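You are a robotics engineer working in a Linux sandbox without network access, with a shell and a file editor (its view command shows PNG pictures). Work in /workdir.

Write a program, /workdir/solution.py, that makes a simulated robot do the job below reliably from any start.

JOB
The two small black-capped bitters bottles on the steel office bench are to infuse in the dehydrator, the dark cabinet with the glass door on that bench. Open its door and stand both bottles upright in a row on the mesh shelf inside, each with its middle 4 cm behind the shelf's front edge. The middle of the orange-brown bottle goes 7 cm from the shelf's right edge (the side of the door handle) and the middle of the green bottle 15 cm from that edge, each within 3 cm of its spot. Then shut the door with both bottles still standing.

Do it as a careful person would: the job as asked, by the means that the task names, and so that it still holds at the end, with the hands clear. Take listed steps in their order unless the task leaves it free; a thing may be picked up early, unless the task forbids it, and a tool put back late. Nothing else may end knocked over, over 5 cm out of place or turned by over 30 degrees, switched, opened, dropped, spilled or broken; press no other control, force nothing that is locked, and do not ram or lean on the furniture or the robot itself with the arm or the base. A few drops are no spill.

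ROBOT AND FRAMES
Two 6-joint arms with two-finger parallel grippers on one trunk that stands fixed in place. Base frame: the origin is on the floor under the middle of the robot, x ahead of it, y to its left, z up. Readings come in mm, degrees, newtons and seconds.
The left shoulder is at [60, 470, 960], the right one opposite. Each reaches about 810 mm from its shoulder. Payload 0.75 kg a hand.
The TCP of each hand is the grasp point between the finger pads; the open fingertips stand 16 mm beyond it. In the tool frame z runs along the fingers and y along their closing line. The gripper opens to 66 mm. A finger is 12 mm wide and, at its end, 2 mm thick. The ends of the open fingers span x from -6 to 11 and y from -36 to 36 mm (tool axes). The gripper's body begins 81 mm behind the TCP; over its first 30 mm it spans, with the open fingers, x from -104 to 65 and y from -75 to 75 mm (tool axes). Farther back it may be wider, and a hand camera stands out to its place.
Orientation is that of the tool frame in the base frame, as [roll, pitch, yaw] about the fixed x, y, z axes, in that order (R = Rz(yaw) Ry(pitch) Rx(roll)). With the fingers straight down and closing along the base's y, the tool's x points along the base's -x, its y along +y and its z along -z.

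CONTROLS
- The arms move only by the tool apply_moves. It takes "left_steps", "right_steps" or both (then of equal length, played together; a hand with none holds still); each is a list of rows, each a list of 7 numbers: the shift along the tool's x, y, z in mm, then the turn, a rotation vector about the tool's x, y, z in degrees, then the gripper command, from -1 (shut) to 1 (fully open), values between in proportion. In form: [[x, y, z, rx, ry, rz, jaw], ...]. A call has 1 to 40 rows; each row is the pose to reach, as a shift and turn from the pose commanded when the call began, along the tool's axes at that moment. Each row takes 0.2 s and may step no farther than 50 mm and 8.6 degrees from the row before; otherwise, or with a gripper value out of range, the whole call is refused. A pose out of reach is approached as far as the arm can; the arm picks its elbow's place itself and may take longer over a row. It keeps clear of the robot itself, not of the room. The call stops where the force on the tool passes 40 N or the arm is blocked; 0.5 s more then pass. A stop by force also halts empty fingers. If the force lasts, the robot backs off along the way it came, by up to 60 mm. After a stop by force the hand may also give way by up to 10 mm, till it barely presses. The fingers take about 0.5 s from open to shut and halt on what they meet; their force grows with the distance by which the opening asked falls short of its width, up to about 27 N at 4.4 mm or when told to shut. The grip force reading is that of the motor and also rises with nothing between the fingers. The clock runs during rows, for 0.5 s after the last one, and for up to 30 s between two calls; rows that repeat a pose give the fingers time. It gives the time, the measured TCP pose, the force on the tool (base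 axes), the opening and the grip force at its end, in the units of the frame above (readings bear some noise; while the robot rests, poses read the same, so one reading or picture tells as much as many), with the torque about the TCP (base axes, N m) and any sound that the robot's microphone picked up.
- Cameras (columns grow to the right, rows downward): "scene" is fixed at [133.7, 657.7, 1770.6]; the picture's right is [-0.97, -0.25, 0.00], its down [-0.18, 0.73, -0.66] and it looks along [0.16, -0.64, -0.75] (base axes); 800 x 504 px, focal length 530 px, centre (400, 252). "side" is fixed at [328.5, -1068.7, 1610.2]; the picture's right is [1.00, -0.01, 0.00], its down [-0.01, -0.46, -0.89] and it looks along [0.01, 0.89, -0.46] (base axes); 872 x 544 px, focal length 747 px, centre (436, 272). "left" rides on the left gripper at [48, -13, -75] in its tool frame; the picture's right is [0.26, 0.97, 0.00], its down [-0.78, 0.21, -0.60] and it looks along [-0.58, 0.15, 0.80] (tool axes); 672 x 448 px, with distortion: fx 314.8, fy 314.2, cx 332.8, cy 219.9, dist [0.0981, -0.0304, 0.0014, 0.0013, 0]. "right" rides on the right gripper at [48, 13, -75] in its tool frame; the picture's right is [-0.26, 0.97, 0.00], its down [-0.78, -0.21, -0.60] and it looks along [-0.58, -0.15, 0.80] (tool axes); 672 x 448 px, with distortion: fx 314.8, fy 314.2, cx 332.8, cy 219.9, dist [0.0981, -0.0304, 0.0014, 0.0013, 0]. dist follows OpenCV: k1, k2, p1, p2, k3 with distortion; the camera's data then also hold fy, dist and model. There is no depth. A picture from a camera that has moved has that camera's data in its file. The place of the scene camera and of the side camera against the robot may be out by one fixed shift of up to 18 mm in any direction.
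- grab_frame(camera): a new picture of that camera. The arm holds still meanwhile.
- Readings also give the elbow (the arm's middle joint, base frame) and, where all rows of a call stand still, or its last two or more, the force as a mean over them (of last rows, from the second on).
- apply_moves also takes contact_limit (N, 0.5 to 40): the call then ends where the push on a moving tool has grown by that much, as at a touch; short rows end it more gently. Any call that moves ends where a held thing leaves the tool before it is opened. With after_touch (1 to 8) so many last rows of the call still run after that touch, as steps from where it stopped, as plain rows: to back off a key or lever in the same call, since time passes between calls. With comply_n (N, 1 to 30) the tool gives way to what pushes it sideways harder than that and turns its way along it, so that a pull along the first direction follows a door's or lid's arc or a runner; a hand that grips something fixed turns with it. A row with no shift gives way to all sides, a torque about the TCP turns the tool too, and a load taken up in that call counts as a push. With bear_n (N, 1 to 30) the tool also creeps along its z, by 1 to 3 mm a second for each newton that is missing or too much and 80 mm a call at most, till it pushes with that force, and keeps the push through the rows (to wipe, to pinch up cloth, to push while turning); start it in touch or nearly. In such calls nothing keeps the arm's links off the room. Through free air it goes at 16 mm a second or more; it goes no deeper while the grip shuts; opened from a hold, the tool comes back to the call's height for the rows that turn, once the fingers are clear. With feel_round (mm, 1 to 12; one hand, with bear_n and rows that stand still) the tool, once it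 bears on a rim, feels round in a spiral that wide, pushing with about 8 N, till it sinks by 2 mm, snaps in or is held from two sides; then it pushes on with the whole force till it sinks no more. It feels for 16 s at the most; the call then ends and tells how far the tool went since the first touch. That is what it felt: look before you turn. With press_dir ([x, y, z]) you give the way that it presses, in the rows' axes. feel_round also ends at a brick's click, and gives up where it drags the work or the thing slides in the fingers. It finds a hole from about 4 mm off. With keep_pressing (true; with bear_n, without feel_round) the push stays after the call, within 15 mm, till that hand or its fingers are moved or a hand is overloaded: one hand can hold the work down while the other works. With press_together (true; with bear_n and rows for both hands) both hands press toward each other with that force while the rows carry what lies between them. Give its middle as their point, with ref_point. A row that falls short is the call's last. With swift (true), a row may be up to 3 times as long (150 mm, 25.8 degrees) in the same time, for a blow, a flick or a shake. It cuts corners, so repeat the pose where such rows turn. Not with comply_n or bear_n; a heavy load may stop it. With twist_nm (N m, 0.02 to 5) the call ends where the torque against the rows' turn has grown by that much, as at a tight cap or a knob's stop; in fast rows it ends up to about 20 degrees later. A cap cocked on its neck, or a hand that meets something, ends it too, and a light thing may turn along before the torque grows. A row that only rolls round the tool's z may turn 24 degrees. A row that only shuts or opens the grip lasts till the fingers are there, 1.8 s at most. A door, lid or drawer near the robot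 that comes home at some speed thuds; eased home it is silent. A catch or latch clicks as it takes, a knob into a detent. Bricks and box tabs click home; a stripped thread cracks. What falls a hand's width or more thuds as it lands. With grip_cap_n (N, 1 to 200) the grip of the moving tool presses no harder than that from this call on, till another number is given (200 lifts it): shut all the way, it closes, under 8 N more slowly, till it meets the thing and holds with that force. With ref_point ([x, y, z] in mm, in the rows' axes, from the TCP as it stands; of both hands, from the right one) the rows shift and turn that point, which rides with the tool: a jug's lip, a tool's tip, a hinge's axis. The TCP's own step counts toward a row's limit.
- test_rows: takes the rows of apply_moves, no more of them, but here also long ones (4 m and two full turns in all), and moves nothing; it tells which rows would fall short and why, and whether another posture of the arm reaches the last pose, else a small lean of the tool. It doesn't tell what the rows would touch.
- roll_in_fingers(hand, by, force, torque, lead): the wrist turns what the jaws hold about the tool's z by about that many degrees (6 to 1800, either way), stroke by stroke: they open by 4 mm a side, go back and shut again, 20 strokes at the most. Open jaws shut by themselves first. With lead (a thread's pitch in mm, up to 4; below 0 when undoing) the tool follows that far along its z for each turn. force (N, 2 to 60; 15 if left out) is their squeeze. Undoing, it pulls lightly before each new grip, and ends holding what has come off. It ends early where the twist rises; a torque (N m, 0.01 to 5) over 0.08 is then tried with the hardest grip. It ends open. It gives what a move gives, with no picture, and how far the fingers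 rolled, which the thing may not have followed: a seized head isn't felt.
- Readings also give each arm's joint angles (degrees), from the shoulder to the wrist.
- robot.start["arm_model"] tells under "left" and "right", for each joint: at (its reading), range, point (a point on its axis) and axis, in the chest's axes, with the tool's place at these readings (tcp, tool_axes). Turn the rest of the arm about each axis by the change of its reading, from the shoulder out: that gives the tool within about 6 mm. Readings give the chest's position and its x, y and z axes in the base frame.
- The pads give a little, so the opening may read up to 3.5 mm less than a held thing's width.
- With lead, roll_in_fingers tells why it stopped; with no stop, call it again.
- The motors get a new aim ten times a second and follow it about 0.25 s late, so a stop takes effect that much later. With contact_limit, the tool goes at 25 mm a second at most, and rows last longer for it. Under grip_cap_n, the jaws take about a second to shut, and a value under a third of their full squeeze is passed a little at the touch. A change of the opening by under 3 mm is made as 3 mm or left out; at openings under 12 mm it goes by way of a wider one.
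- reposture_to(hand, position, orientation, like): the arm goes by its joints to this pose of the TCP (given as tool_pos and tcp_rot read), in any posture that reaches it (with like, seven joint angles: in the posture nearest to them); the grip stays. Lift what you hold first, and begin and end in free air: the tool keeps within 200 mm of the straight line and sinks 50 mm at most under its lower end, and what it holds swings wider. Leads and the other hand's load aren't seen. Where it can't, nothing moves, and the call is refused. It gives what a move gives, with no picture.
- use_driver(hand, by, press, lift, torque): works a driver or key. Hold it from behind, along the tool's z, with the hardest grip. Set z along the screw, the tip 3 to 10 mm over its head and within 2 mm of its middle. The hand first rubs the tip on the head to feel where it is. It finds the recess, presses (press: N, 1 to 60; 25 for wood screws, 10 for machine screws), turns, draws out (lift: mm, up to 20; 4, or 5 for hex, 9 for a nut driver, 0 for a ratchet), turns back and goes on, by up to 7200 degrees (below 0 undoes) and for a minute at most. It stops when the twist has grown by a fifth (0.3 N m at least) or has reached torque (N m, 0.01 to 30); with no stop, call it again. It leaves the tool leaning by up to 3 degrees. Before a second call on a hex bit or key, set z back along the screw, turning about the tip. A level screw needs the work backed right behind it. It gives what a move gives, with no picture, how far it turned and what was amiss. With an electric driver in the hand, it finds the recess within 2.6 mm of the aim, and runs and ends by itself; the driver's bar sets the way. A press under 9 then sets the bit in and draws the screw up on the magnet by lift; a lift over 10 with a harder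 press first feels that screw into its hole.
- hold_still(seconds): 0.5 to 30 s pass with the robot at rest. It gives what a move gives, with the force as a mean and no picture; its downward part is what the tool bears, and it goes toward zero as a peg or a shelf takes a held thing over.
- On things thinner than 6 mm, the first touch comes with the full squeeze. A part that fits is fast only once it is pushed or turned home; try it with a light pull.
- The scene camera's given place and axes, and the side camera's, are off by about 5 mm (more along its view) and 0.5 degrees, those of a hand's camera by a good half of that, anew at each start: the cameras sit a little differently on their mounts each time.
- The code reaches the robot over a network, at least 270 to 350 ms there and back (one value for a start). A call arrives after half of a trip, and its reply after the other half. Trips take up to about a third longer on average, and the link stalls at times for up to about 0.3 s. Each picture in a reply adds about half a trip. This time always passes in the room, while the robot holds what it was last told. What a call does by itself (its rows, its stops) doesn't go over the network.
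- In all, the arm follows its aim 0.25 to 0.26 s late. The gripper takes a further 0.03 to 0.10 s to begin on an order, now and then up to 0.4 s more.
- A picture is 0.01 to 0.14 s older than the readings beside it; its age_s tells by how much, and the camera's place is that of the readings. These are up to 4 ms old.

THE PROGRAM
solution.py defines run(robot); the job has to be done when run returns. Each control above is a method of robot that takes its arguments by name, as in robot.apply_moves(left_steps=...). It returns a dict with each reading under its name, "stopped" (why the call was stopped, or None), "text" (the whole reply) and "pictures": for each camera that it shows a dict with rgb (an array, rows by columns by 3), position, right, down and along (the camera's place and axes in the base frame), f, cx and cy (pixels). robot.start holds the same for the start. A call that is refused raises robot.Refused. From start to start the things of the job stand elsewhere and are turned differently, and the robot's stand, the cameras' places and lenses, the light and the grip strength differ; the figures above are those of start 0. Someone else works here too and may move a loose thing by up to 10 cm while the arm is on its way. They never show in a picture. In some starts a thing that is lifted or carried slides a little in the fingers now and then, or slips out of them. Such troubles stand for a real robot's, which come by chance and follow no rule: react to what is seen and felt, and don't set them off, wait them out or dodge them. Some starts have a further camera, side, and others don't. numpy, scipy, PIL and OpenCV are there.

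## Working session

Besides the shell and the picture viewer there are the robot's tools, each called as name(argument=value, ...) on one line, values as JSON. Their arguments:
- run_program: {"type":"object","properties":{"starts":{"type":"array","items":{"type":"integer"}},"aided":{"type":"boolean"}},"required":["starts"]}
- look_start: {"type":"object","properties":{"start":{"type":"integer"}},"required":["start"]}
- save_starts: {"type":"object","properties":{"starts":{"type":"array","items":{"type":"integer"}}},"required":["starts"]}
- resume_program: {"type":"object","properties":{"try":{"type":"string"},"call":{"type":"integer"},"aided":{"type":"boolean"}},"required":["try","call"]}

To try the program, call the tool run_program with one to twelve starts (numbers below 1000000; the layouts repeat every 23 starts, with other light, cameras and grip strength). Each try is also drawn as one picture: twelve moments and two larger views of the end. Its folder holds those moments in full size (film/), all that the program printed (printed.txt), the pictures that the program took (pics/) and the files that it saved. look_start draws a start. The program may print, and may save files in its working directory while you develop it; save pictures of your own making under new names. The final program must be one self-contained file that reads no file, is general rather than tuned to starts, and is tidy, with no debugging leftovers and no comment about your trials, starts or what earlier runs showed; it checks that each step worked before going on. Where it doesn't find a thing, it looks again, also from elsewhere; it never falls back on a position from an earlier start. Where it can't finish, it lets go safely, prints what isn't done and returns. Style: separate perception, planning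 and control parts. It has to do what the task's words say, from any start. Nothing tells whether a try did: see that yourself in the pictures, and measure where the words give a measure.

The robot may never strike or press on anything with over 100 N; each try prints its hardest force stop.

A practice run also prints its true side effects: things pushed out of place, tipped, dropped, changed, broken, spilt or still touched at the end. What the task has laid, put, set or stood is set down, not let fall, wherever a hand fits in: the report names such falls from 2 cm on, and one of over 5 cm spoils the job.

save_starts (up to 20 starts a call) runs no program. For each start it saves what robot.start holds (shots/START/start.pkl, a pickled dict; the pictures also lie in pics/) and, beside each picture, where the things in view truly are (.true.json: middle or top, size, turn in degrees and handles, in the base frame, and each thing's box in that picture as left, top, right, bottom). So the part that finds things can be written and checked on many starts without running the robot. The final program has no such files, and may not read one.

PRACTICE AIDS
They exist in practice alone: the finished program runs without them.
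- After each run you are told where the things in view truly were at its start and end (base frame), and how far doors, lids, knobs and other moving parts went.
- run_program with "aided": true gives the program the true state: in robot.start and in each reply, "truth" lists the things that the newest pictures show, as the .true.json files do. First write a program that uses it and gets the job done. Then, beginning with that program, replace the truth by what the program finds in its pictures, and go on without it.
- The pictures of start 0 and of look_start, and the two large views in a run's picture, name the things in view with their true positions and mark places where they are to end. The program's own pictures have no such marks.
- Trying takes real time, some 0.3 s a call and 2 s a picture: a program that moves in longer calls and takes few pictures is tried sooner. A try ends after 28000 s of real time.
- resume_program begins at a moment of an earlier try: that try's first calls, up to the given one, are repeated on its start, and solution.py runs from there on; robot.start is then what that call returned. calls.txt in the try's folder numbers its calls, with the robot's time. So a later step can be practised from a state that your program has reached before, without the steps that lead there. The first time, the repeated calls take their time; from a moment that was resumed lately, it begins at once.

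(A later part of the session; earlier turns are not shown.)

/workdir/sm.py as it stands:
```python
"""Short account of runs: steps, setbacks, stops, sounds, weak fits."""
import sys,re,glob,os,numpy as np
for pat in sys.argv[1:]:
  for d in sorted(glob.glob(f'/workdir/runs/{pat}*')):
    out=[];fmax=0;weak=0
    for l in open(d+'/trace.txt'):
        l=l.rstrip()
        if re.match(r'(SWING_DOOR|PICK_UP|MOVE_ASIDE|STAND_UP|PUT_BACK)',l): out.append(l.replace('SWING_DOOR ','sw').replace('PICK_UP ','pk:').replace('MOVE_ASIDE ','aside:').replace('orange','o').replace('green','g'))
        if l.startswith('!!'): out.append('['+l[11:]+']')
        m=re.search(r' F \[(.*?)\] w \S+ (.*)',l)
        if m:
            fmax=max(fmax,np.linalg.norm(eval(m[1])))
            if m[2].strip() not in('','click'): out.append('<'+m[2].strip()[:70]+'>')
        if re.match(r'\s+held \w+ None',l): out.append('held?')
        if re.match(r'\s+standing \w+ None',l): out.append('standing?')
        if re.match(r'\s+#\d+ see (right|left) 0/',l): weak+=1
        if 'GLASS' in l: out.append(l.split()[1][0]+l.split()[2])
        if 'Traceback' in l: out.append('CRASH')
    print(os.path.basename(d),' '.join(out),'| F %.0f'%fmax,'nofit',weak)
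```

run_program(starts=[3013,3014,3015,3016,3017,3018,3019,3020,3021,3022,3023,3026])

```text
start 3013: the program ran to its end; ended at 222 s after 109 calls; force stops 0; side effects: none; picture: runs/013_start3013/film.png
truly, at the start (base frame, mm): dehydrator door middle [539.0, -53.0, 1034.0], turned to 0.0 degrees (shut 0.0, open 105.0); orange bitters bottle middle [390.0, -260.0, 972.0], turned 90.0 degrees; celery bitters bottle middle [498.0, -264.0, 972.0], turned 11.0 degrees; dehydrator dry key middle [531.0, -150.0, 1195.0], slid to -0.0 (shut 0.0, open 4.0); tip cup middle [457.0, 430.0, 935.0], turned 170.0 degrees; two-unit coin middle [457.0, 446.0, 905.0], turned -137.0 degrees; fifty-cent coin middle [471.0, 422.0, 905.0], turned 63.0 degrees; orange slice middle [450.0, 600.0, 903.0], turned 90.0 degrees; orange slice middle [447.0, -20.0, 903.0], turned -114.0 degrees; coin counter switch middle [574.0, 300.0, 985.0], turned to -0.0 degrees (shut 0.0, open 44.0)
truly, at the end (base frame, mm): dehydrator door middle [539.0, -53.0, 1034.0], turned to 0.0 degrees (shut 0.0, open 105.0); orange bitters bottle middle [609.0, -137.0, 1036.0], turned 92.0 degrees; celery bitters bottle middle [612.0, -50.0, 1036.0], turned 14.0 degrees; dehydrator dry key middle [531.0, -150.0, 1195.0], slid to -0.0 (shut 0.0, open 4.0); tip cup middle [457.0, 430.0, 935.0], turned 170.0 degrees; two-unit coin middle [457.0, 446.0, 905.0], turned -137.0 degrees; fifty-cent coin middle [471.0, 422.0, 905.0], turned 63.0 degrees; orange slice middle [447.0, -20.0, 903.0], turned -114.0 degrees; orange slice middle [450.0, 600.0, 903.0], turned 90.0 degrees; coin counter switch middle [574.0, 300.0, 985.0], turned to -0.0 degrees (shut 0.0, open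 44.0)
truly, parts that move: dehydrator door turns from 0 (shut) to 105 (open) degrees: 0 at the start, 0 to 69.5 on the way, 0 at the end; dehydrator dry key slides from 0 (shut) to 4 (open) mm: -0 at the start, -0 to -0 on the way, -0 at the end; coin counter switch turns from 0 (shut) to 44 (open) degrees: -0 at the start, -0 to -0 on the way, -0 at the end; dehydrator tray slides from 0 (shut) to 220 (open) mm: 0 at the start, 0 to 0 on the way, 0 at the end
Done: both bottles stand on their spots and the door is shut.
END {'orange': array([  71.8, -252.4,   63.9]), 'green': array([  78.3, -164.7,   63. ])} calls 109 clock 221.1

start 3014: the program ran to its end; ended at 314 s after 146 calls; force stops 0; side effects: none; picture: runs/013_start3014/film.png
truly, at the start (base frame, mm): dehydrator door middle [489.0, -53.0, 1034.0], turned to 0.0 degrees (shut 0.0, open 105.0); orange bitters bottle middle [340.0, -224.0, 972.0], turned 90.0 degrees; celery bitters bottle middle [458.0, -239.0, 972.0], turned 99.0 degrees; dehydrator dry key middle [481.0, -150.0, 1195.0], slid to -0.0 (shut 0.0, open 4.0); tip cup middle [407.0, 466.0, 935.0], turned 170.0 degrees; one-unit coin middle [393.0, 458.0, 905.0], turned -46.0 degrees; two-unit coin middle [407.0, 482.0, 905.0], turned -137.0 degrees; fifty-cent coin middle [421.0, 458.0, 905.0], turned 63.0 degrees; orange slice middle [400.0, 600.0, 903.0], turned 90.0 degrees; coin counter switch middle [524.0, 300.0, 985.0], turned to -0.0 degrees (shut 0.0, open 44.0); orange slice middle [397.0, -20.0, 903.0], turned -114.0 degrees; date label printer print key middle [637.0, 680.0, 1014.0], slid to -0.0 (shut 0.0, open 4.0)
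truly, at the end (base frame, mm): dehydrator door middle [489.0, -53.0, 1034.0], turned to 0.0 degrees (shut 0.0, open 105.0); orange bitters bottle middle [561.0, -140.0, 1036.0], turned 93.0 degrees; celery bitters bottle middle [561.0, -50.0, 1036.0], turned 104.0 degrees; tip cup middle [407.0, 466.0, 935.0], turned 170.0 degrees; one-unit coin middle [393.0, 458.0, 905.0], turned -46.0 degrees; two-unit coin middle [407.0, 482.0, 905.0], turned -137.0 degrees; dehydrator dry key middle [481.0, -150.0, 1195.0], slid to -0.0 (shut 0.0, open 4.0); fifty-cent coin middle [421.0, 458.0, 905.0], turned 63.0 degrees; orange slice middle [400.0, 600.0, 903.0], turned 90.0 degrees; orange slice middle [397.0, -20.0, 903.0], turned -114.0 degrees; coin counter switch middle [524.0, 300.0, 985.0], turned to -0.0 degrees (shut 0.0, open 44.0); date label printer print key middle [637.0, 680.0, 1014.0], slid to -0.0 (shut 0.0, open 4.0)
truly, parts that move: dehydrator door turns from 0 (shut) to 105 (open) degrees: 0 at the start, 0 to 70.1 on the way, 0 at the end; dehydrator dry key slides from 0 (shut) to 4 (open) mm: -0 at the start, -0 to -0 on the way, -0 at the end; coin counter switch turns from 0 (shut) to 44 (open) degrees: -0 at the start, -0 to -0 on the way, -0 at the end; date label printer print key slides from 0 (shut) to 4 (open) mm: -0 at the start, -0 to -0 on the way, -0 at the end; dehydrator fan turns from 0 (shut) to 360 (open) degrees: 0 at the start, 0 to 0 on the way, 0 at the end; dehydrator tray slides from 0 (shut) to 220 (open) mm: 0 at the start, 0 to 0.1 on the way, 0 at the end
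Done: both bottles stand on their spots and the door is shut.
END {'orange': array([  72. , -255.4,   64.4]), 'green': array([  74.8, -166. ,   63.7])} calls 146 clock 313.5

start 3015: the program ran to its end; ended at 322 s after 166 calls; force stops 0; side effects: none; picture: runs/013_start3015/film.png
truly, at the start (base frame, mm): dehydrator door middle [489.0, -52.0, 1034.0], turned to 0.0 degrees (shut 0.0, open 105.0); orange bitters bottle middle [340.0, -259.0, 972.0], turned 90.0 degrees; celery bitters bottle middle [436.0, -270.0, 972.0], turned -84.0 degrees; dehydrator dry key middle [481.0, -150.0, 1195.0], slid to -0.0 (shut 0.0, open 4.0); tip cup middle [407.0, 431.0, 935.0], turned 170.0 degrees; one-unit coin middle [393.0, 423.0, 905.0], turned -46.0 degrees; two-unit coin middle [407.0, 447.0, 905.0], turned -137.0 degrees; fifty-cent coin middle [421.0, 423.0, 905.0], turned 63.0 degrees; orange slice middle [400.0, 600.0, 903.0], turned 90.0 degrees; coin counter switch middle [523.0, 300.0, 985.0], turned to -0.0 degrees (shut 0.0, open 44.0); orange slice middle [397.0, -20.0, 903.0], turned -114.0 degrees; date label printer print key middle [637.0, 680.0, 1014.0], slid to -0.0 (shut 0.0, open 4.0)
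truly, at the end (base frame, mm): dehydrator door middle [489.0, -52.0, 1034.0], turned to 0.0 degrees (shut 0.0, open 105.0); orange bitters bottle middle [561.0, -137.0, 1036.0], turned 93.0 degrees; celery bitters bottle middle [561.0, -49.0, 1036.0], turned -82.0 degrees; tip cup middle [407.0, 431.0, 935.0], turned 170.0 degrees; one-unit coin middle [393.0, 423.0, 905.0], turned -46.0 degrees; two-unit coin middle [407.0, 447.0, 905.0], turned -137.0 degrees; dehydrator dry key middle [481.0, -150.0, 1195.0], slid to -0.0 (shut 0.0, open 4.0); fifty-cent coin middle [421.0, 423.0, 905.0], turned 63.0 degrees; orange slice middle [400.0, 600.0, 903.0], turned 90.0 degrees; orange slice middle [397.0, -20.0, 903.0], turned -114.0 degrees; coin counter switch middle [523.0, 300.0, 985.0], turned to -0.0 degrees (shut 0.0, open 44.0); date label printer print key middle [637.0, 680.0, 1014.0], slid to -0.0 (shut 0.0, open 4.0)
truly, parts that move: dehydrator door turns from 0 (shut) to 105 (open) degrees: 0 at the start, 0 to 70.1 on the way, 0 at the end; dehydrator dry key slides from 0 (shut) to 4 (open) mm: -0 at the start, -0 to -0 on the way, -0 at the end; coin counter switch turns from 0 (shut) to 44 (open) degrees: -0 at the start, -0 to -0 on the way, -0 at the end; date label printer print key slides from 0 (shut) to 4 (open) mm: -0 at the start, -0 to -0 on the way, -0 at the end; dehydrator tray slides from 0 (shut) to 220 (open) mm: 0 at the start, 0 to 0 on the way, 0 at the end
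Setback: the orange bottle has slid in the fingers.
Setback: the green bottle has slid in the fingers.
Setback: the green bottle has slid in the fingers.
Done: both bottles stand on their spots and the door is shut.
END {'orange': array([  69.4, -252.8,   65.1]), 'green': array([  75.9, -163.6,   63.1])} calls 166 clock 321.7

start 3016: the program ran to its end; ended at 315 s after 154 calls; force stops 0; side effects: none; picture: runs/013_start3016/film.png
truly, at the start (base frame, mm): dehydrator door middle [539.0, -2.0, 1034.0], turned to 0.0 degrees (shut 0.0, open 105.0); orange bitters bottle middle [381.0, -253.0, 972.0], turned 177.0 degrees; celery bitters bottle middle [499.0, -218.0, 972.0], turned 85.0 degrees; dehydrator dry key middle [531.0, -100.0, 1195.0], slid to -0.0 (shut 0.0, open 4.0); tip cup middle [457.0, 468.0, 935.0], turned 170.0 degrees; two-unit coin middle [457.0, 484.0, 905.0], turned -137.0 degrees; fifty-cent coin middle [471.0, 460.0, 905.0], turned 63.0 degrees; orange slice middle [450.0, 650.0, 903.0], turned 90.0 degrees; coin counter switch middle [573.0, 350.0, 985.0], turned to -0.0 degrees (shut 0.0, open 44.0); orange slice middle [447.0, 30.0, 903.0], turned -114.0 degrees
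truly, at the end (base frame, mm): dehydrator door middle [539.0, -2.0, 1034.0], turned to 0.0 degrees (shut 0.0, open 105.0); orange bitters bottle middle [607.0, -86.0, 1036.0], turned -162.0 degrees; celery bitters bottle middle [608.0, 1.0, 1036.0], turned 88.0 degrees; tip cup middle [457.0, 468.0, 935.0], turned 170.0 degrees; dehydrator dry key middle [531.0, -100.0, 1195.0], slid to -0.0 (shut 0.0, open 4.0); two-unit coin middle [457.0, 484.0, 905.0], turned -137.0 degrees; fifty-cent coin middle [471.0, 460.0, 905.0], turned 63.0 degrees; orange slice middle [447.0, 30.0, 903.0], turned -114.0 degrees; orange slice middle [450.0, 650.0, 903.0], turned 90.0 degrees; coin counter switch middle [573.0, 350.0, 985.0], turned to -0.0 degrees (shut 0.0, open 44.0)
truly, parts that move: dehydrator door turns from 0 (shut) to 105 (open) degrees: 0 at the start, 0 to 69.1 on the way, 0 at the end; dehydrator dry key slides from 0 (shut) to 4 (open) mm: -0 at the start, -0 to -0 on the way, -0 at the end; coin counter switch turns from 0 (shut) to 44 (open) degrees: -0 at the start, -0 to -0 on the way, -0 at the end; dehydrator tray slides from 0 (shut) to 220 (open) mm: 0 at the start, 0 to 0 on the way, 0 at the end
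Setback: the orange bottle has slid in the fingers.
Setback: the orange bottle has slid in the fingers.
Done: both bottles stand on their spots and the door is shut.
END {'orange': array([  68.9, -252.7,   64.3]), 'green': array([  70.9, -165.6,   64.1])} calls 154 clock 314.4

start 3017: the program ran to its end; ended at 297 s after 141 calls; force stops 0; side effects: none; picture: runs/013_start3017/film.png
truly, at the start (base frame, mm): dehydrator door middle [489.0, -53.0, 1034.0], turned to 0.0 degrees (shut 0.0, open 105.0); orange bitters bottle middle [325.0, -303.0, 972.0], turned 90.0 degrees; celery bitters bottle middle [432.0, -291.0, 972.0], turned -5.0 degrees; dehydrator dry key middle [481.0, -150.0, 1195.0], slid to -0.0 (shut 0.0, open 4.0); tip cup middle [407.0, 400.0, 935.0], turned 170.0 degrees; two-unit coin middle [407.0, 416.0, 905.0], turned -137.0 degrees; one-unit coin middle [393.0, 392.0, 905.0], turned -46.0 degrees; fifty-cent coin middle [421.0, 392.0, 905.0], turned 63.0 degrees; orange slice middle [400.0, 600.0, 903.0], turned 90.0 degrees; coin counter switch middle [524.0, 300.0, 985.0], turned to -0.0 degrees (shut 0.0, open 44.0); orange slice middle [397.0, -20.0, 903.0], turned -114.0 degrees; date label printer print key middle [637.0, 680.0, 1014.0], slid to -0.0 (shut 0.0, open 4.0)
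truly, at the end (base frame, mm): dehydrator door middle [489.0, -53.0, 1034.0], turned to 0.0 degrees (shut 0.0, open 105.0); orange bitters bottle middle [560.0, -138.0, 1036.0], turned 92.0 degrees; celery bitters bottle middle [560.0, -48.0, 1036.0], turned -7.0 degrees; tip cup middle [407.0, 400.0, 935.0], turned 170.0 degrees; dehydrator dry key middle [481.0, -150.0, 1195.0], slid to -0.0 (shut 0.0, open 4.0); two-unit coin middle [407.0, 416.0, 905.0], turned -137.0 degrees; one-unit coin middle [393.0, 392.0, 905.0], turned -46.0 degrees; fifty-cent coin middle [421.0, 392.0, 905.0], turned 63.0 degrees; orange slice middle [400.0, 600.0, 903.0], turned 90.0 degrees; orange slice middle [397.0, -20.0, 903.0], turned -114.0 degrees; coin counter switch middle [524.0, 300.0, 985.0], turned to -0.0 degrees (shut 0.0, open 44.0); date label printer print key middle [637.0, 680.0, 1014.0], slid to -0.0 (shut 0.0, open 4.0)
truly, parts that move: dehydrator door turns from 0 (shut) to 105 (open) degrees: 0 at the start, 0 to 69.4 on the way, 0 at the end; dehydrator dry key slides from 0 (shut) to 4 (open) mm: -0 at the start, -0 to -0 on the way, -0 at the end; coin counter switch turns from 0 (shut) to 44 (open) degrees: -0 at the start, -0 to -0 on the way, -0 at the end; date label printer print key slides from 0 (shut) to 4 (open) mm: -0 at the start, -0 to -0 on the way, -0 at the end; dehydrator tray slides from 0 (shut) to 220 (open) mm: 0 at the start, 0 to 0.1 on the way, 0.1 at the end
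Setback: the green bottle has slid in the fingers.
Done: both bottles stand on their spots and the door is shut.
END {'orange': array([  73.4, -254.4,   64. ]), 'green': array([  75.1, -164.2,   63.6])} calls 141 clock 295.9

start 3018: the program ran to its end; ended at 274 s after 132 calls; force stops 0; side effects: none; picture: runs/013_start3018/film.png
truly, at the start (base frame, mm): dehydrator door middle [539.0, -3.0, 1034.0], turned to 0.0 degrees (shut 0.0, open 105.0); orange bitters bottle middle [395.0, -237.0, 972.0], turned -180.0 degrees; celery bitters bottle middle [510.0, -259.0, 972.0], turned 9.0 degrees; dehydrator dry key middle [531.0, -100.0, 1195.0], slid to -0.0 (shut 0.0, open 4.0); orange slice middle [447.0, 30.0, 903.0], turned -114.0 degrees
truly, at the end (base frame, mm): dehydrator door middle [539.0, -3.0, 1034.0], turned to 0.0 degrees (shut 0.0, open 105.0); orange bitters bottle middle [609.0, -88.0, 1036.0], turned 177.0 degrees; celery bitters bottle middle [612.0, 1.0, 1036.0], turned 16.0 degrees; dehydrator dry key middle [531.0, -100.0, 1195.0], slid to -0.0 (shut 0.0, open 4.0); tip cup middle [457.0, 480.0, 935.0], turned 170.0 degrees; orange slice middle [447.0, 30.0, 903.0], turned -114.0 degrees; orange slice middle [450.0, 650.0, 903.0], turned 90.0 degrees; coin counter switch middle [574.0, 350.0, 985.0], turned to -0.0 degrees (shut 0.0, open 44.0)
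truly, parts that move: dehydrator door turns from 0 (shut) to 105 (open) degrees: 0 at the start, 0 to 69 on the way, 0 at the end; dehydrator dry key slides from 0 (shut) to 4 (open) mm: -0 at the start, -0 to -0 on the way, -0 at the end; dehydrator tray slides from 0 (shut) to 220 (open) mm: 0 at the start, 0 to 0.1 on the way, 0.1 at the end; coin counter switch turns from 0 (shut) to 44 (open) degrees: -0 at the start, -0 to -0 on the way, -0 at the end
Setback: the orange bottle has slid in the fingers.
Done: both bottles stand on their spots and the door is shut.
END {'orange': array([  74.3, -253.7,   63.3]), 'green': array([  75.4, -164.8,   63.7])} calls 132 clock 273.6

start 3019: the program ran to its end; ended at 383 s after 182 calls; force stops 0; side effects: none; picture: runs/013_start3019/film.png
truly, at the start (base frame, mm): dehydrator door middle [521.0, -171.0, 1034.0], turned to 0.0 degrees (shut 0.0, open 105.0); orange bitters bottle middle [283.0, -175.0, 972.0], turned 141.0 degrees; celery bitters bottle middle [357.0, -284.0, 972.0], turned -141.0 degrees; dehydrator dry key middle [446.0, -234.0, 1195.0], slid to -0.0 (shut 0.0, open 4.0); orange slice middle [479.0, -83.0, 903.0], turned -159.0 degrees
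truly, at the end (base frame, mm): dehydrator door middle [521.0, -171.0, 1034.0], turned to 0.0 degrees (shut 0.0, open 105.0); orange bitters bottle middle [508.0, -282.0, 1036.0], turned 112.0 degrees; celery bitters bottle middle [573.0, -218.0, 1036.0], turned -140.0 degrees; dehydrator dry key middle [446.0, -234.0, 1195.0], slid to -0.0 (shut 0.0, open 4.0); orange slice middle [479.0, -83.0, 903.0], turned -159.0 degrees
truly, parts that move: dehydrator door turns from 0 (shut) to 105 (open) degrees: 0 at the start, 0 to 65.3 on the way, 0 at the end; dehydrator dry key slides from 0 (shut) to 4 (open) mm: -0 at the start, -0 to -0 on the way, -0 at the end; dehydrator tray slides from 0 (shut) to 220 (open) mm: 0 at the start, 0 to 0 on the way, 0 at the end; coin counter switch turns from 0 (shut) to 44 (open) degrees: -0 at the start, -0 to -0 on the way, -0 at the end; dehydrator fan turns from 0 (shut) to 360 (open) degrees: 0 at the start, 0 to 0 on the way, 0 at the end
Done: both bottles stand on their spots and the door is shut.
END {'orange': array([  75.2, -255.4,   63.5]), 'green': array([  71. , -167.2,   64.5])} calls 182 clock 382.0

start 3020: the program ran to its end; ended at 326 s after 152 calls; force stops 0; side effects: none; picture: runs/013_start3020/film.png
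truly, at the start (base frame, mm): dehydrator door middle [489.0, -53.0, 1034.0], turned to 0.0 degrees (shut 0.0, open 105.0); orange bitters bottle middle [340.0, -266.0, 972.0], turned 90.0 degrees; celery bitters bottle middle [443.0, -298.0, 972.0], turned 85.0 degrees; dehydrator dry key middle [481.0, -150.0, 1195.0], slid to -0.0 (shut 0.0, open 4.0); tip cup middle [407.0, 424.0, 935.0], turned 170.0 degrees; one-unit coin middle [393.0, 416.0, 905.0], turned -46.0 degrees; two-unit coin middle [407.0, 440.0, 905.0], turned -137.0 degrees; fifty-cent coin middle [421.0, 416.0, 905.0], turned 63.0 degrees; orange slice middle [400.0, 600.0, 903.0], turned 90.0 degrees; coin counter switch middle [524.0, 300.0, 985.0], turned to -0.0 degrees (shut 0.0, open 44.0); orange slice middle [397.0, -20.0, 903.0], turned -114.0 degrees; date label printer print key middle [637.0, 680.0, 1014.0], slid to -0.0 (shut 0.0, open 4.0)
truly, at the end (base frame, mm): dehydrator door middle [489.0, -53.0, 1034.0], turned to 0.0 degrees (shut 0.0, open 105.0); orange bitters bottle middle [560.0, -138.0, 1036.0], turned 97.0 degrees; celery bitters bottle middle [565.0, -50.0, 1036.0], turned 94.0 degrees; tip cup middle [407.0, 424.0, 935.0], turned 170.0 degrees; one-unit coin middle [393.0, 416.0, 905.0], turned -46.0 degrees; two-unit coin middle [407.0, 440.0, 905.0], turned -137.0 degrees; dehydrator dry key middle [481.0, -150.0, 1195.0], slid to -0.0 (shut 0.0, open 4.0); fifty-cent coin middle [421.0, 416.0, 905.0], turned 63.0 degrees; orange slice middle [400.0, 600.0, 903.0], turned 90.0 degrees; orange slice middle [397.0, -20.0, 903.0], turned -114.0 degrees; coin counter switch middle [524.0, 300.0, 985.0], turned to -0.0 degrees (shut 0.0, open 44.0); date label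 printer print key middle [637.0, 680.0, 1014.0], slid to -0.0 (shut 0.0, open 4.0)
truly, parts that move: dehydrator door turns from 0 (shut) to 105 (open) degrees: 0 at the start, 0 to 69.7 on the way, 0 at the end; dehydrator dry key slides from 0 (shut) to 4 (open) mm: -0 at the start, -0 to -0 on the way, -0 at the end; coin counter switch turns from 0 (shut) to 44 (open) degrees: -0 at the start, -0 to -0 on the way, -0 at the end; date label printer print key slides from 0 (shut) to 4 (open) mm: -0 at the start, -0 to -0 on the way, -0 at the end; dehydrator tray slides from 0 (shut) to 220 (open) mm: 0 at the start, 0 to 0 on the way, 0 at the end
Setback: the orange bottle has slid in the fingers.
Setback: the orange bottle has slid in the fingers.
Done: both bottles stand on their spots and the door is shut.
END {'orange': array([  70.2, -253.6,   64.8]), 'green': array([  78.4, -165.7,   63.9])} calls 152 clock 325.1

start 3021: the program ran to its end; ended at 229 s after 109 calls; force stops 0; side effects: none; picture: runs/013_start3021/film.png
truly, at the start (base frame, mm): dehydrator door middle [489.0, -53.0, 1034.0], turned to 0.0 degrees (shut 0.0, open 105.0); orange bitters bottle middle [335.0, -252.0, 972.0], turned -177.0 degrees; celery bitters bottle middle [422.0, -284.0, 972.0], turned -3.0 degrees; dehydrator dry key middle [481.0, -150.0, 1195.0], slid to -0.0 (shut 0.0, open 4.0); tip cup middle [407.0, 416.0, 935.0], turned 170.0 degrees; one-unit coin middle [393.0, 408.0, 905.0], turned -46.0 degrees; two-unit coin middle [407.0, 432.0, 905.0], turned -137.0 degrees; fifty-cent coin middle [421.0, 408.0, 905.0], turned 63.0 degrees; orange slice middle [400.0, 600.0, 903.0], turned 90.0 degrees; orange slice middle [397.0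, -20.0, 903.0], turned -114.0 degrees; coin counter switch middle [524.0, 300.0, 985.0], turned to -0.0 degrees (shut 0.0, open 44.0); date label printer print key middle [637.0, 680.0, 1014.0], slid to -0.0 (shut 0.0, open 4.0); dehydrator tray middle [652.0, -50.0, 963.0], slid to 0.0 (shut 0.0, open 220.0)
truly, at the end (base frame, mm): dehydrator door middle [489.0, -53.0, 1034.0], turned to 0.0 degrees (shut 0.0, open 105.0); orange bitters bottle middle [560.0, -135.0, 1036.0], turned -178.0 degrees; celery bitters bottle middle [560.0, -48.0, 1036.0], turned -3.0 degrees; tip cup middle [407.0, 416.0, 935.0], turned 170.0 degrees; dehydrator dry key middle [481.0, -150.0, 1195.0], slid to -0.0 (shut 0.0, open 4.0); one-unit coin middle [393.0, 408.0, 905.0], turned -46.0 degrees; two-unit coin middle [407.0, 432.0, 905.0], turned -137.0 degrees; fifty-cent coin middle [421.0, 408.0, 905.0], turned 63.0 degrees; orange slice middle [400.0, 600.0, 903.0], turned 90.0 degrees; orange slice middle [397.0, -20.0, 903.0], turned -114.0 degrees; coin counter switch middle [524.0, 300.0, 985.0], turned to -0.0 degrees (shut 0.0, open 44.0); date label printer print key middle [637.0, 680.0, 1014.0], slid to -0.0 (shut 0.0, open 4.0)
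truly, parts that move: dehydrator door turns from 0 (shut) to 105 (open) degrees: 0 at the start, 0 to 69.1 on the way, 0 at the end; dehydrator dry key slides from 0 (shut) to 4 (open) mm: -0 at the start, -0 to -0 on the way, -0 at the end; coin counter switch turns from 0 (shut) to 44 (open) degrees: -0 at the start, -0 to -0 on the way, -0 at the end; date label printer print key slides from 0 (shut) to 4 (open) mm: -0 at the start, -0 to -0 on the way, -0 at the end; dehydrator tray slides from 0 (shut) to 220 (open) mm: 0 at the start, 0 to 0 on the way, -0 at the end
Done: both bottles stand on their spots and the door is shut.
END {'orange': array([  69.9, -251.2,   64.7]), 'green': array([  77.6, -163.2,   62.8])} calls 109 clock 228.8

start 3022: the program ran to its end; ended at 244 s after 112 calls; force stops 0; side effects: none; picture: runs/013_start3022/film.png
truly, at the start (base frame, mm): dehydrator door middle [539.0, -3.0, 1034.0], turned to 0.0 degrees (shut 0.0, open 105.0); orange bitters bottle middle [390.0, -214.0, 972.0], turned 90.0 degrees; celery bitters bottle middle [480.0, -219.0, 972.0], turned 90.0 degrees; dehydrator dry key middle [531.0, -100.0, 1195.0], slid to -0.0 (shut 0.0, open 4.0); orange slice middle [447.0, 30.0, 903.0], turned -114.0 degrees; coin counter switch middle [574.0, 350.0, 985.0], turned to -0.0 degrees (shut 0.0, open 44.0)
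truly, at the end (base frame, mm): dehydrator door middle [539.0, -3.0, 1034.0], turned to 0.0 degrees (shut 0.0, open 105.0); orange bitters bottle middle [611.0, -89.0, 1036.0], turned 90.0 degrees; celery bitters bottle middle [612.0, -1.0, 1036.0], turned 94.0 degrees; dehydrator dry key middle [531.0, -100.0, 1195.0], slid to -0.0 (shut 0.0, open 4.0); tip cup middle [457.0, 476.0, 935.0], turned 170.0 degrees; orange slice middle [447.0, 30.0, 903.0], turned -114.0 degrees; orange slice middle [450.0, 650.0, 903.0], turned 90.0 degrees; coin counter switch middle [574.0, 350.0, 985.0], turned to -0.0 degrees (shut 0.0, open 44.0)
truly, parts that move: dehydrator door turns from 0 (shut) to 105 (open) degrees: 0 at the start, 0 to 69.6 on the way, 0 at the end; dehydrator dry key slides from 0 (shut) to 4 (open) mm: -0 at the start, -0 to -0 on the way, -0 at the end; coin counter switch turns from 0 (shut) to 44 (open) degrees: -0 at the start, -0 to -0 on the way, -0 at the end; dehydrator tray slides from 0 (shut) to 220 (open) mm: 0 at the start, 0 to 0.1 on the way, 0.1 at the end
Done: both bottles stand on their spots and the door is shut.
END {'orange': array([  77.5, -254.3,   63.5]), 'green': array([  75.5, -166.8,   63.9])} calls 112 clock 242.8

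start 3023: the program ran to its end; ended at 289 s after 132 calls; force stops 0; side effects: none; picture: runs/013_start3023/film.png
truly, at the start (base frame, mm): dehydrator door middle [489.0, -102.0, 1034.0], turned to 0.0 degrees (shut 0.0, open 105.0); orange bitters bottle middle [340.0, -313.0, 972.0], turned 90.0 degrees; celery bitters bottle middle [456.0, -303.0, 972.0], turned -80.0 degrees; dehydrator dry key middle [481.0, -200.0, 1195.0], slid to -0.0 (shut 0.0, open 4.0); tip cup middle [407.0, 377.0, 935.0], turned 170.0 degrees; two-unit coin middle [407.0, 393.0, 905.0], turned -137.0 degrees; one-unit coin middle [393.0, 369.0, 905.0], turned -46.0 degrees; orange slice middle [400.0, 550.0, 903.0], turned 90.0 degrees; fifty-cent coin middle [421.0, 369.0, 905.0], turned 63.0 degrees; coin counter switch middle [523.0, 250.0, 985.0], turned to -0.0 degrees (shut 0.0, open 44.0); orange slice middle [397.0, -70.0, 903.0], turned -114.0 degrees; date label printer print key middle [637.0, 630.0, 1014.0], slid to -0.0 (shut 0.0, open 4.0)
truly, at the end (base frame, mm): dehydrator door middle [489.0, -102.0, 1034.0], turned to -0.0 degrees (shut 0.0, open 105.0); orange bitters bottle middle [559.0, -186.0, 1036.0], turned 93.0 degrees; celery bitters bottle middle [561.0, -98.0, 1036.0], turned -74.0 degrees; tip cup middle [407.0, 377.0, 935.0], turned 170.0 degrees; dehydrator dry key middle [481.0, -200.0, 1195.0], slid to -0.0 (shut 0.0, open 4.0); two-unit coin middle [407.0, 393.0, 905.0], turned -137.0 degrees; one-unit coin middle [393.0, 369.0, 905.0], turned -46.0 degrees; orange slice middle [400.0, 550.0, 903.0], turned 90.0 degrees; fifty-cent coin middle [421.0, 369.0, 905.0], turned 63.0 degrees; orange slice middle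 [397.0, -70.0, 903.0], turned -114.0 degrees; coin counter switch middle [523.0, 250.0, 985.0], turned to -0.0 degrees (shut 0.0, open 44.0); date label printer print key middle [637.0, 630.0, 1014.0], slid to -0.0 (shut 0.0, open 4.0)
truly, parts that move: dehydrator door turns from 0 (shut) to 105 (open) degrees: 0 at the start, 0 to 69.9 on the way, -0 at the end; dehydrator dry key slides from 0 (shut) to 4 (open) mm: -0 at the start, -0 to -0 on the way, -0 at the end; coin counter switch turns from 0 (shut) to 44 (open) degrees: -0 at the start, -0 to -0 on the way, -0 at the end; date label printer print key slides from 0 (shut) to 4 (open) mm: -0 at the start, -0 to -0 on the way, -0 at the end; dehydrator tray slides from 0 (shut) to 220 (open) mm: 0 at the start, 0 to 0.1 on the way, 0.1 at the end
Done: both bottles stand on their spots and the door is shut.
END {'orange': array([  71.1, -252.1,   64.2]), 'green': array([  74.7, -164.1,   63.6])} calls 132 clock 288.6

start 3026: the program ran to its end; ended at 310 s after 136 calls; force stops 1, the hardest at 40 N; side effects: none; picture: runs/013_start3026/film.png
truly, at the start (base frame, mm): dehydrator door middle [489.0, 147.0, 1034.0], turned to 0.0 degrees (shut 0.0, open 105.0); orange bitters bottle middle [332.0, -49.0, 972.0], turned 176.0 degrees; celery bitters bottle middle [448.0, -55.0, 972.0], turned 91.0 degrees; dehydrator dry key middle [481.0, 50.0, 1195.0], slid to -0.0 (shut 0.0, open 4.0); orange slice middle [397.0, 180.0, 903.0], turned -114.0 degrees; coin counter switch middle [524.0, 500.0, 985.0], turned to -0.0 degrees (shut 0.0, open 44.0)
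truly, at the end (base frame, mm): dehydrator door middle [489.0, 147.0, 1034.0], turned to -0.0 degrees (shut 0.0, open 105.0); orange bitters bottle middle [558.0, 64.0, 1036.0], turned 173.0 degrees; celery bitters bottle middle [562.0, 152.0, 1036.0], turned 115.0 degrees; dehydrator dry key middle [481.0, 50.0, 1195.0], slid to -0.0 (shut 0.0, open 4.0); orange slice middle [397.0, 180.0, 903.0], turned -114.0 degrees
truly, parts that move: dehydrator door turns from 0 (shut) to 105 (open) degrees: 0 at the start, 0 to 99.8 on the way, -0 at the end; dehydrator dry key slides from 0 (shut) to 4 (open) mm: -0 at the start, -0 to -0 on the way, -0 at the end; coin counter switch turns from 0 (shut) to 44 (open) degrees: -0 at the start, -0 to -0 on the way, -0 at the end; dehydrator tray slides from 0 (shut) to 220 (open) mm: 0 at the start, 0 to 0 on the way, 0 at the end; dehydrator fan turns from 0 (shut) to 360 (open) degrees: 0 at the start, 0 to 0 on the way, 0 at the end
The door's swing was stopped: stopped in row 11 (left hand): the force on the tool passed its limit at 40 N (the readings are from after the stop); the commanded pose is now the measured one.
Done: both bottles stand on their spots and the door is shut.
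END {'orange': array([  68.9, -251.3,   64.7]), 'green': array([  77.2, -163.3,   63.5])} calls 136 clock 309.5
```

```bash
cd /workdir; python sm.py 013; grep -n -B14 -A22 "stopped in row" runs/013_start3026/trace.txt | cut -c1-230; for d in runs/013_start*; do echo -n "$(basename $d) "; sed '/^choose/q' $d/trace.txt | grep -E "spot|choose" | sed 's/(array.*/ok/' | tr -s ' ' | tr '\n' ';'; echo; done
```

```text
013_start3013 sw70 pk:o pk:g sw0 o0.81 g0.63 | F 12 nofit 20
013_start3014 aside:o pk:o aside:g pk:g sw70 pk:o pk:g sw0 o0.83 g0.61 | F 14 nofit 25
013_start3015 sw70 pk:o [the orange bottle has slid in the fingers] PUT_BACK pk:o pk:g [the green bottle has slid in the fingers] PUT_BACK pk:g [the green bottle has slid in the fingers] PUT_BACK pk:g sw0 o0.82 g0.46 | F 8 nofit 36
013_start3016 sw70 pk:o [the orange bottle has slid in the fingers] PUT_BACK pk:o [the orange bottle has slid in the fingers] PUT_BACK pk:o pk:g sw0 o0.67 g0.36 | F 5 nofit 30
013_start3017 sw70 pk:o pk:g [the green bottle has slid in the fingers] PUT_BACK <stopped in row 5 (right hand): the held thing left the tool; the comma> pk:g sw0 o0.83 g0.49 | F 7 nofit 20
013_start3018 sw70 pk:o [the orange bottle has slid in the fingers] PUT_BACK pk:o pk:g sw0 o0.57 g0.58 | F 7 nofit 26
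013_start3019 aside:o pk:o aside:g pk:g sw65 sw65 pk:o pk:g sw0 sw0 o0.8 g0.44 | F 23 nofit 18
013_start3020 sw70 pk:o [the orange bottle has slid in the fingers] PUT_BACK pk:o [the orange bottle has slid in the fingers] PUT_BACK pk:o pk:g sw0 o0.83 g0.44 | F 9 nofit 32
013_start3021 sw70 pk:o pk:g sw0 o0.82 g0.48 | F 9 nofit 21
013_start3022 sw70 pk:o pk:g sw0 o0.58 g0.51 | F 13 nofit 19
013_start3023 aside:g pk:g sw70 pk:o pk:g sw0 o0.83 g0.62 | F 12 nofit 24
013_start3026 aside:g pk:g sw100 pk:o pk:g sw0 <stopped in row 11 (left hand): the force on the tool passed its limit > o0.8 g0.41 | F 6 nofit 19
259-    spot left green False (array([  77.2, -163.3,   63.5]), array([0., 0., 1.]))
260-SHUT_DOOR
261-SWING_DOOR 0
262-  #121 jaw 28 -> 27.9 way [-137.3 -214.8  249.8  -10.1   34.7]  
263-  #122 t=276 l n=31 way [-286.7  128.3  190.2  -99.8   43.3] lag [-0.95, -1.92, -0.4, 0.48, -0.04, -0.53] trim [ 0.1  1.1  0.5  0.   0.1 -0.1] F [9.2, 5.8, 3.0] w 27.9  
264-      miss [ 1.3  1.7 -3.3  0.2 -1.7]
265-  #123 see left 0/29 door 100.6 [0. 0. 0.] [ 0.8 -0.  -0.3 -1.8 -1.6  1.8]
266-  #124 t=279 l n=5 way [-290.9  113.1  179.2 -100.1   44. ] lag [-0.82, -1.06, -0.06, 0.02, -0.62, -0.7] trim [-0.4  0.3  0.2  0.2 -0.1 -0.5] F [6.6, 7.5, 6.2] w 27.9  
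267-      miss [-0.4  0.5 -0.2 -0.1 -1. ]
268-  #125 t=282 l n=8 way [-296.    84.4  151.3 -100.2   44.7] lag [-0.33, -0.56, 0.05, -0.17, -0.3, -0.47] trim [-0.8  0.   0.   0.5 -0.4 -0.8] F [8.1, 6.4, 4.7] w 27.9  
269-      miss [-0.6 -0.3  0.3 -0.2 -0.3]
270-  #126 jaw 0 -> 9.6 way [-293.9   83.3  151.4  -99.9   44.7]  
271-  #128 t=295 l n=47 way [ -54.1 -302.2  152.8   -4.8   18.4] lag [0.16, -0.52, -1.0, 1.49, 0.36, 0.03] trim [-0.9  0.1 -0.1  0.6 -0.5 -1.1] F [-7.7, 26.4, -9.8] w 9.6  
272-      miss [-1.3  0.5 -1.1  0.2  0.9]
273:  #129 t=298 l n=11 way [ -33.8 -305.4  152.7   -0.2   16.3] lag [0.61, 0.19, -2.09, 1.74, 0.37, 0.38] trim [0. 0. 0. 0. 0. 0.] F [0.0, -5.9, 1.7] w 9.6 stopped in row 11 (left hand): the force on the tool passed its limit at 
274-      miss [-6.6  0.6 -1.5 -0.2  1.3]
275-  #130 t=299 l n=1 way [ -34.1 -305.5  152.8   -0.3   16.5] lag [0.0, -1.81, -0.45, 0.51, 0.12, -0.3] trim [0. 0. 0. 0. 0. 0.] F [0.1, -7.6, -8.8] w 9.6  
276-  #131 jaw 28 -> 27.6 way [ -34.3 -305.4  159.6   -0.6   16. ]  
277-  #132 t=304 l n=10 way [ -93.5 -302.5  191.7   -0.9   15.5] lag [-0.09, -1.2, 0.07, -0.04, 0.33, -0.32] trim [0. 0. 0. 0. 0. 0.] F [5.2, -14.8, -2.0] w 27.6  
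278-      miss [-1.5  2.3 15.5 -0.3 -0.5]
279-MEASURE_DOOR
280-  #133 see scene 201/284 door 0.2
281-  #134 t=308 l n=11 way [-270.9 -198.8  253.8   -0.3   44.4] lag [0.2, -1.21, -1.19, -0.57, 0.47, 0.36] trim [ 0.   1.   0.  -0.   0.1 -0.1] F [2.1, -1.4, -7.2] w 27.6  
282-      miss [-0.9  1.2  3.8 -0.3 -0.6]
283-  #135 jaw 66 -> 65.7 way [-271.6 -198.9  254.3   -0.3   44.4]  
284-  #136 see left 119/150 door 0.1 [-0.   0.4  0. ] [ 0.8 -0.  -0.3 -1.8 -1.5  1.8]
285-    GLASS orange 0.8
286-    GLASS green 0.41
013_start3013  spot scene orange False ok; spot scene green False ok;choose right 70 14s;
013_start3014  spot scene orange False ok; spot scene green False ok;choose right 70 16s;
013_start3015  spot scene orange False ok; spot scene green False ok;choose right 70 16s;
013_start3016  spot scene orange False ok; spot scene green False ok;choose right 70 17s;
013_start3017  spot scene orange False ok; spot scene green False ok;choose right 70 16s;
013_start3018  spot scene orange False ok; spot scene green False ok;choose right 70 16s;
013_start3019  spot scene orange False ok; spot scene green False ok;choose right 65 19s;
013_start3020  spot scene orange False ok; spot scene green False ok;choose right 70 17s;
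013_start3021  spot scene orange False ok; spot scene green False ok;choose right 70 16s;
013_start3022  spot scene orange False ok; spot scene green False ok;choose right 70 16s;
013_start3023  spot scene orange False ok; spot scene green False False;choose right 70 16s;
013_start3026  spot scene orange False ok; spot scene green False ok;choose left 100 13s;
```

```bash
cd /workdir; grep -n -B22 -A28 "stopped in row" runs/013_start3017/trace.txt | cut -c1-250; echo ======; grep -n -A200 "SWING_DOOR 65" runs/013_start3019/trace.txt | grep -v "miss\|spot" | sed '/SHELVE/q' | cut -c1-200
```

```text
160-      miss [ 0.3 -0.5  3.5 -0.2 -0.2]
161-  #74 see right 25/32 door 67.4 [-0.  -0.  -0.1] [ 0.4 -0.1  0.  -1.9  1.3  3.1]
162-    standing green (array([ -53.4, -406.2,    1.3]), 'by', array([0.7, 0.3, 0.6])) [0.81, 0.79]
163-  #75 t=160 r n=7 way [ -52.4 -407.   129.9    4.7  -15. ] lag [-0.32, -0.67, -0.86, -0.75, -0.32, -0.09] trim [0.1 1.3 0.5 0.1 0.3 0.8] F [-9.3, -4.7, 5.9] w 65.9  
164-      miss [-0.6 -0.8 -0.9 -0.3  0. ]
165-  #76 jaw 0 -> 28.1 way [ -51.8 -405.2  129.7    5.3  -15.1]  
166-  #77 see right 0/10 door 67.4 [0. 0. 0.] [ 0.5 -0.1  0.1 -1.9  1.3  3.2]
167-    held green (array([ -53.1, -406.9,    2. ]), array([0., 0.]), 'by', array([ 0.8, -0.4,  1.2]), 'tool', array([-2.6, -1.5, -0.8])) [0.73, 0.76]
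168-BRING [ -53.1 -406.9   18.     5. ] 8.0
169-  #78 t=164 r n=5 way [ -51.2 -404.8  147.     5.3  -15.6] lag [0.39, -2.93, -0.92, 0.48, 0.03, -0.8] trim [-0.   1.2  0.4 -0.2  0.1  0.7] F [0.9, -2.5, -18.0] w 28.1  
170-      miss [ 0.6 -0.1  1.3  0.3 -0.5]
171-  #79 see right 0/12 door 67.4 [0. 0. 0.] [ 0.5 -0.1  0.1 -1.9  1.3  3.2]
172-    held green (array([ -51.6, -405.6,   19.3]), array([-0.4, -0.3]), 'by', array([0. , 0.3, 0.1]), 'tool', array([-2.6, -1.2, -0.8])) [0.74, 0.74]
173-CARRY [ -62. -164.   18.   10.]
174-BRING [ -65.6 -325.5   18.8    8.4] 16.0
175-  #80 t=168 r n=8 way [ -64.4 -323.9  150.1    8.4  -15.5] lag [0.21, -0.42, -0.88, -0.08, 0.29, 0.06] trim [ 0.1  1.1  0.5  0.2 -0.1  0.3] F [-5.3, -9.5, 4.3] w 27.8  
176-      miss [ 0.  -0.4  3.6 -0.1 -0.4]
177-  #81 see right 0/29 door 67.4 [0. 0. 0.] [ 0.5 -0.1  0.1 -1.9  1.3  3.2]
178-    held green (array([ -64.3, -329.9,    1.4]), array([-0. ,  1.9]), 'by', array([  1.3,  -0.1, -21.1]), 'tool', array([18. , -1.6, -5.2])) [0.54, 0.51, 0.54, 0.57, 0.57, 0.67]
179-!! SETBACK the green bottle has slid in the fingers
180-LET_GO
181-PUT_BACK
182:  #82 t=171 r n=5 way [ -66.8 -318.9  170.4    8.6  -16.2] lag [0.15, -2.74, -0.93, 0.0, 0.26, -0.33] trim [0. 0. 0. 0. 0. 0.] F [0.8, 1.5, 0.1] w 0.0 stopped in row 5 (right hand): the held thing left the tool; the commanded pose is now the meas
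183-      miss [-0.3  0.3  2.9  0.2 -0.4]
184-RELEASE
185-  #83 t=172 r n=1 way [ -66.9 -319.2  171.4    8.6  -16.3] lag [0.0, -1.29, -0.39, -0.11, 0.02, 0.1] trim [0. 0. 0. 0. 0. 0.] F [2.2, 1.7, -10.3] w 0.0  
186-  #84 jaw 54 -> 53.7 way [ -67.  -319.4  171.7    8.5  -16.4]  
187-  #85 t=177 r n=8 way [-115.4 -327.4  178.6    8.5  -17.2] lag [0.06, -1.17, 0.28, 0.07, 0.04, -0.18] trim [0. 0. 0. 0. 0. 0.] F [8.1, 11.0, -7.8] w 53.7  
188-      miss [-1.  -0.9  6.8 -0.  -0.8]
189-LOCATE ('orange', 'green')
190-  #86 see scene 267/405 door 67.5
191-    spot scene green False False
192-  #87 t=182 r n=9 way [-136.4 -291.9  257.2   10.4   33.9] lag [-0.49, 0.54, -1.18, 0.72, 0.45, -0.36] trim [-0.1  0.5  0.1 -0.  -0.1 -0.1] F [-5.5, -10.4, -8.0] w 53.7  
193-      miss [-2.2 -1.3  7.2  0.4 -1.1]
194-  #88 jaw 66 -> 65.9 way [-135.9 -291.7  257.1   10.3   34.1]  
195-  #89 see right 68/82 door 67.4 [ 0.3 -0.2  0.2] [ 0.4 -0.1  0.1 -2.   1.3  3.1]
196-    spot right orange False (array([  71.3, -254.6,   64.6]), array([0., 0., 1.]))
197-    spot right green False False
198-  #90 see scene 202/315 door 67.4
199-    spot scene green False False
200-  #91 t=190 r n=9 way [-263.5 -395.4  249.    20.3   44.7] lag [-0.56, -1.16, -0.36, 0.63, -0.01, -0.35] trim [-0.3  1.1 -0.   0.4  0.1 -0.2] F [3.9, 8.8, 6.6] w 65.9  
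201-      miss [-1.1  0.4 -1.   0.3 -0.3]
202-  #92 see right 156/198 door 67.4 [-0.1 -0.4  0.5] [ 0.5  0.  -0.1 -1.9  1.4  3. ]
203-    spot right green False (array([ -62.9, -327.2,   -0.1]), array([0., 0., 1.]))
204-SHELVE green
205-PICK_UP green
206-  #93 jaw 66 -> 65.9 way [-264.1 -396.8  248.9   20.5   44.8]  
207-  #94 t=198 r n=13 way [-127.  -343.7  131.6    8.6  -15.1] lag [0.86, -0.36, -0.26, -0.53, 0.4, 0.83] trim [-0.7  1.2 -0.2  0.7  0.  -0.4] F [-5.1, -7.1, 6.9] w 65.9  
208-      miss [ 5.3 -4.2  1.7 -1.4 -0.1]
209-  #95 t=200 r n=4 way [-132.  -340.2  128.8    9.6  -15.1] lag [0.16, -0.86, 0.2, -0.53, -0.2, 0.23] trim [-0.1  1.2  0.   0.6  0.1  0. ] F [2.5, 1.1, 2.6] w 65.9  
210-      miss [ 0.3 -0.7 -1.1 -0.4 -0.1]
======
97:SWING_DOOR 65
98-  #44 jaw 28 -> 27.9 way [ -80.2 -430.9  174.1   40.9   33.1]  
99-  #45 t=96 r n=13 way [ -82.4 -306.7  178.4    0.    25.3] lag [-0.17, -0.33, -0.7, -0.27, 0.17, 0.31] trim [-0.1  0.9  0.1  0.3 -0.  -0.1] F [-6.9, -15.8, -4.6] w 27.9  
101-  #46 see right 34/41 door -0.2 [-2.1 -1.3  1. ] [ 0.  -0.1 -0.2  1.2 -0.3 -2.9]
102-  #47 t=98 r n=5 way [ -62.9 -304.9  167.7   -0.5   24.9] lag [-0.04, -2.64, 0.66, -0.55, -0.46, 0.05] trim [-0.2  1.   0.1  0.1 -0.1  0. ] F [7.1, 17.5, 1.0] w 27.9  
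104-  #48 t=100 r n=7 way [ -25.7 -306.3  152.1   -0.2   25.1] lag [0.03, -2.12, 0.23, -0.61, -0.17, 0.31] trim [-0.1  0.6  0.4  0.  -0.3  0. ] F [8.8, 16.5, 0.4] w 27.9  
106-  #49 see scene 206/266 door -0.2
109-  #50 jaw 0 -> 6.6 way [ -25.4 -305.1  152.2    0.2   25. ]  
110-  #51 t=109 r n=25 way [-229.8 -188.9  153.    38.    15. ] lag [0.59, -0.48, -1.37, -0.48, -0.26, -0.73] trim [ 0.   0.5  0.4 -0.1 -0.3  0.2] F [-2.1, -22.0, 1.0] w 5.1  
112-  #52 t=112 r n=10 way [-246.4 -165.6  152.9   39.4   15. ] lag [0.61, -0.72, -1.09, -0.42, -0.14, -0.44] trim [ 0.   0.5  0.4 -0.1 -0.3  0.2] F [-1.9, -25.2, -1.3] w 5.1  
114-  #53 t=112 r n=1 way [-246.6 -165.4  152.2   39.4   15.1] lag [0.0, -1.84, -0.27, -0.33, 0.03, 0.0] trim [ 0.   0.5  0.4 -0.1 -0.3  0.2] F [2.5, 15.7, -0.6] w 5.1  
115-  #54 jaw 28 -> 28.2 way [-246.5 -164.9  154.1   39.6   14.6]  
116-  #55 t=117 r n=10 way [-292.7 -200.8  169.7   40.    14.3] lag [0.08, -2.74, -0.72, 0.33, 0.47, -0.26] trim [ 0.   0.5  0.4 -0.1 -0.3  0.2] F [1.4, -2.0, -8.4] w 28.2  
118-MEASURE_DOOR
119-  #56 t=120 r n=11 way [-236.4 -335.4  249.2   30.2   44.8] lag [-0.57, -2.15, 0.05, 0.26, 0.14, -0.36] trim [-0.   0.5  0.5  0.1 -0.1  0. ] F [1.0, 12.9, 2.7] w 28.2  
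121-  #57 jaw 66 -> 66.0 way [-235.5 -335.4  249.8   30.1   44.8]  
122-  #58 see right 175/250 door 47.5 [-0.9  1.2  0.2] [ 0.  -0.1 -0.2  1.3 -0.5 -2.8]
123-  #58 see right 91/166 door 6.8 [0.  0.  0.1] [ 0.  -0.1 -0.2  1.3 -0.5 -2.8]
124-  #59 see scene 254/334 door 49.1
125:SWING_DOOR 65
126-PARK right
127-  #60 t=129 r n=17 way [  47.5 -548.6  269.6   48.6   88.9] lag [0.88, 0.36, -1.51, -1.0, 0.65, 0.5] trim [-0.3  0.4  0.5  0.2 -0.1 -0.1] F [-9.2, 1.6, -13.7] w 66.0  
129-  #61 t=134 l n=20 way [-333.2 -199.   297.9   -0.1   44.2] lag [0.14, 0.09, -0.64, -0.26, -0.6, 0.02] trim [0. 0. 0. 0. 0. 0.] F [-3.1, 12.9, -7.3] w 66.0  
131-  #62 see left 166/206 door 48.9 [-3.5  9.9 -0.4] [ 0.1 -0.6 -0.1  0.   2.8  2.4]
132-  #63 t=137 l n=6 way [-326.4 -257.   251.6    9.6   34.9] lag [-0.12, -0.24, -0.32, 0.47, 0.29, -0.42] trim [ 0.2  0.4  0.2 -0.3 -0.2 -0. ] F [1.6, 0.0, 4.3] w 66.0  
134-  #64 see left 178/247 door 48.8 [ 0.7 -2.7 -3.3] [-0.  -0.3  0.2  0.2  2.1  2.2]
135-  #65 jaw 28 -> 27.9 way [-326.  -259.5  244.8    9.6   35.2]  
136-  #66 t=146 l n=15 way [-281.6 -131.5  172.2  -54.5   15.1] lag [0.12, -0.34, -0.68, -0.61, 0.72, 0.43] trim [ 0.2  0.7  0.  -0.3 -0.1 -0.2] F [-11.0, 6.5, 0.0] w 27.9  
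138-  #67 see left 0/20 door 48.8 [0. 0. 0.] [-0.  -0.3  0.2  0.2  2.1  2.2]
139-  #68 t=148 l n=5 way [-270.4 -148.6  166.2  -54.7   14.9] lag [-0.22, -0.48, -0.88, -0.24, 0.12, -0.21] trim [ 0.2  0.8  0.2 -0.4  0.2 -0. ] F [-9.0, 10.4, -0.4] w 27.9  
141-  #69 t=150 l n=8 way [-249.  -181.1  154.   -55.2   15.2] lag [-0.23, -0.79, -0.69, -0.86, -0.33, 0.73] trim [ 0.1  1.   0.2 -0.3  0.3 -0.2] F [-8.7, 11.1, 0.1] w 27.9  
143-  #70 see scene 226/303 door 48.9
146-  #71 jaw 0 -> 6.9 way [-248.7 -183.1  155.2  -55.4   15.1]  
147-  #72 t=156 l n=8 way [-280.7 -125.3  154.   -60.    15.2] lag [0.32, -0.52, -0.91, -0.06, 0.49, -0.05] trim [ 0.1  0.9  0.3 -0.6  0.2  0.2] F [-14.0, 6.4, 0.5] w 6.9  
149-  #73 t=158 l n=9 way [-288.7 -104.   153.8  -64.9   15. ] lag [0.09, -0.58, -0.89, 0.02, 0.3, -0.17] trim [ 0.1  0.9  0.3 -0.6  0.2  0.2] F [-13.5, 6.4, 0.1] w 6.9  
151-  #74 t=159 l n=1 way [-288.7 -104.1  154.5  -65.    15. ] lag [0.0, -1.5, -0.28, -0.21, -0.05, 0.0] trim [ 0.1  0.9  0.3 -0.6  0.2  0.2] F [-3.5, 0.9, -2.0] w 6.9  
152-  #75 jaw 28 -> 27.9 way [-288.7 -104.1  154.5  -65.    15. ]  
153-  #76 t=164 l n=10 way [-312.1  -51.3  167.4  -64.9   14.9] lag [0.16, -2.65, -0.72, 0.13, 0.25, -0.1] trim [ 0.1  0.9  0.3 -0.6  0.2  0.2] F [1.3, -2.4, -8.6] w 27.9  
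155-MEASURE_DOOR
156-  #77 t=172 l n=26 way [-325.6 -258.2  248.6   10.2   35.3] lag [0.11, -0.99, -0.64, -0.15, -0.93, -0.08] trim [ 0.1  0.7  0.3 -0.5  0.2  0.2] F [-1.5, 10.5, -3.5] w 27.9  
158-  #78 jaw 66 -> 65.7 way [-325.3 -259.7  248.6    9.9   35.3]  
159-  #79 see left 210/276 door 65.1 [ 0.  -0.2 -0.3] [-0.  -0.3  0.2  0.2  2.1  2.2]
160-  #79 see left 100/159 door 2.1 [-0.1 -0.2 -0. ] [-0.1 -0.3  0.2  0.2  2.1  2.1]
161-  #80 see scene 282/363 door 65.6
162-LOCATE ('orange', 'green')
163-  #81 see scene 288/363 door 65.6
166-SHELVE orange
```

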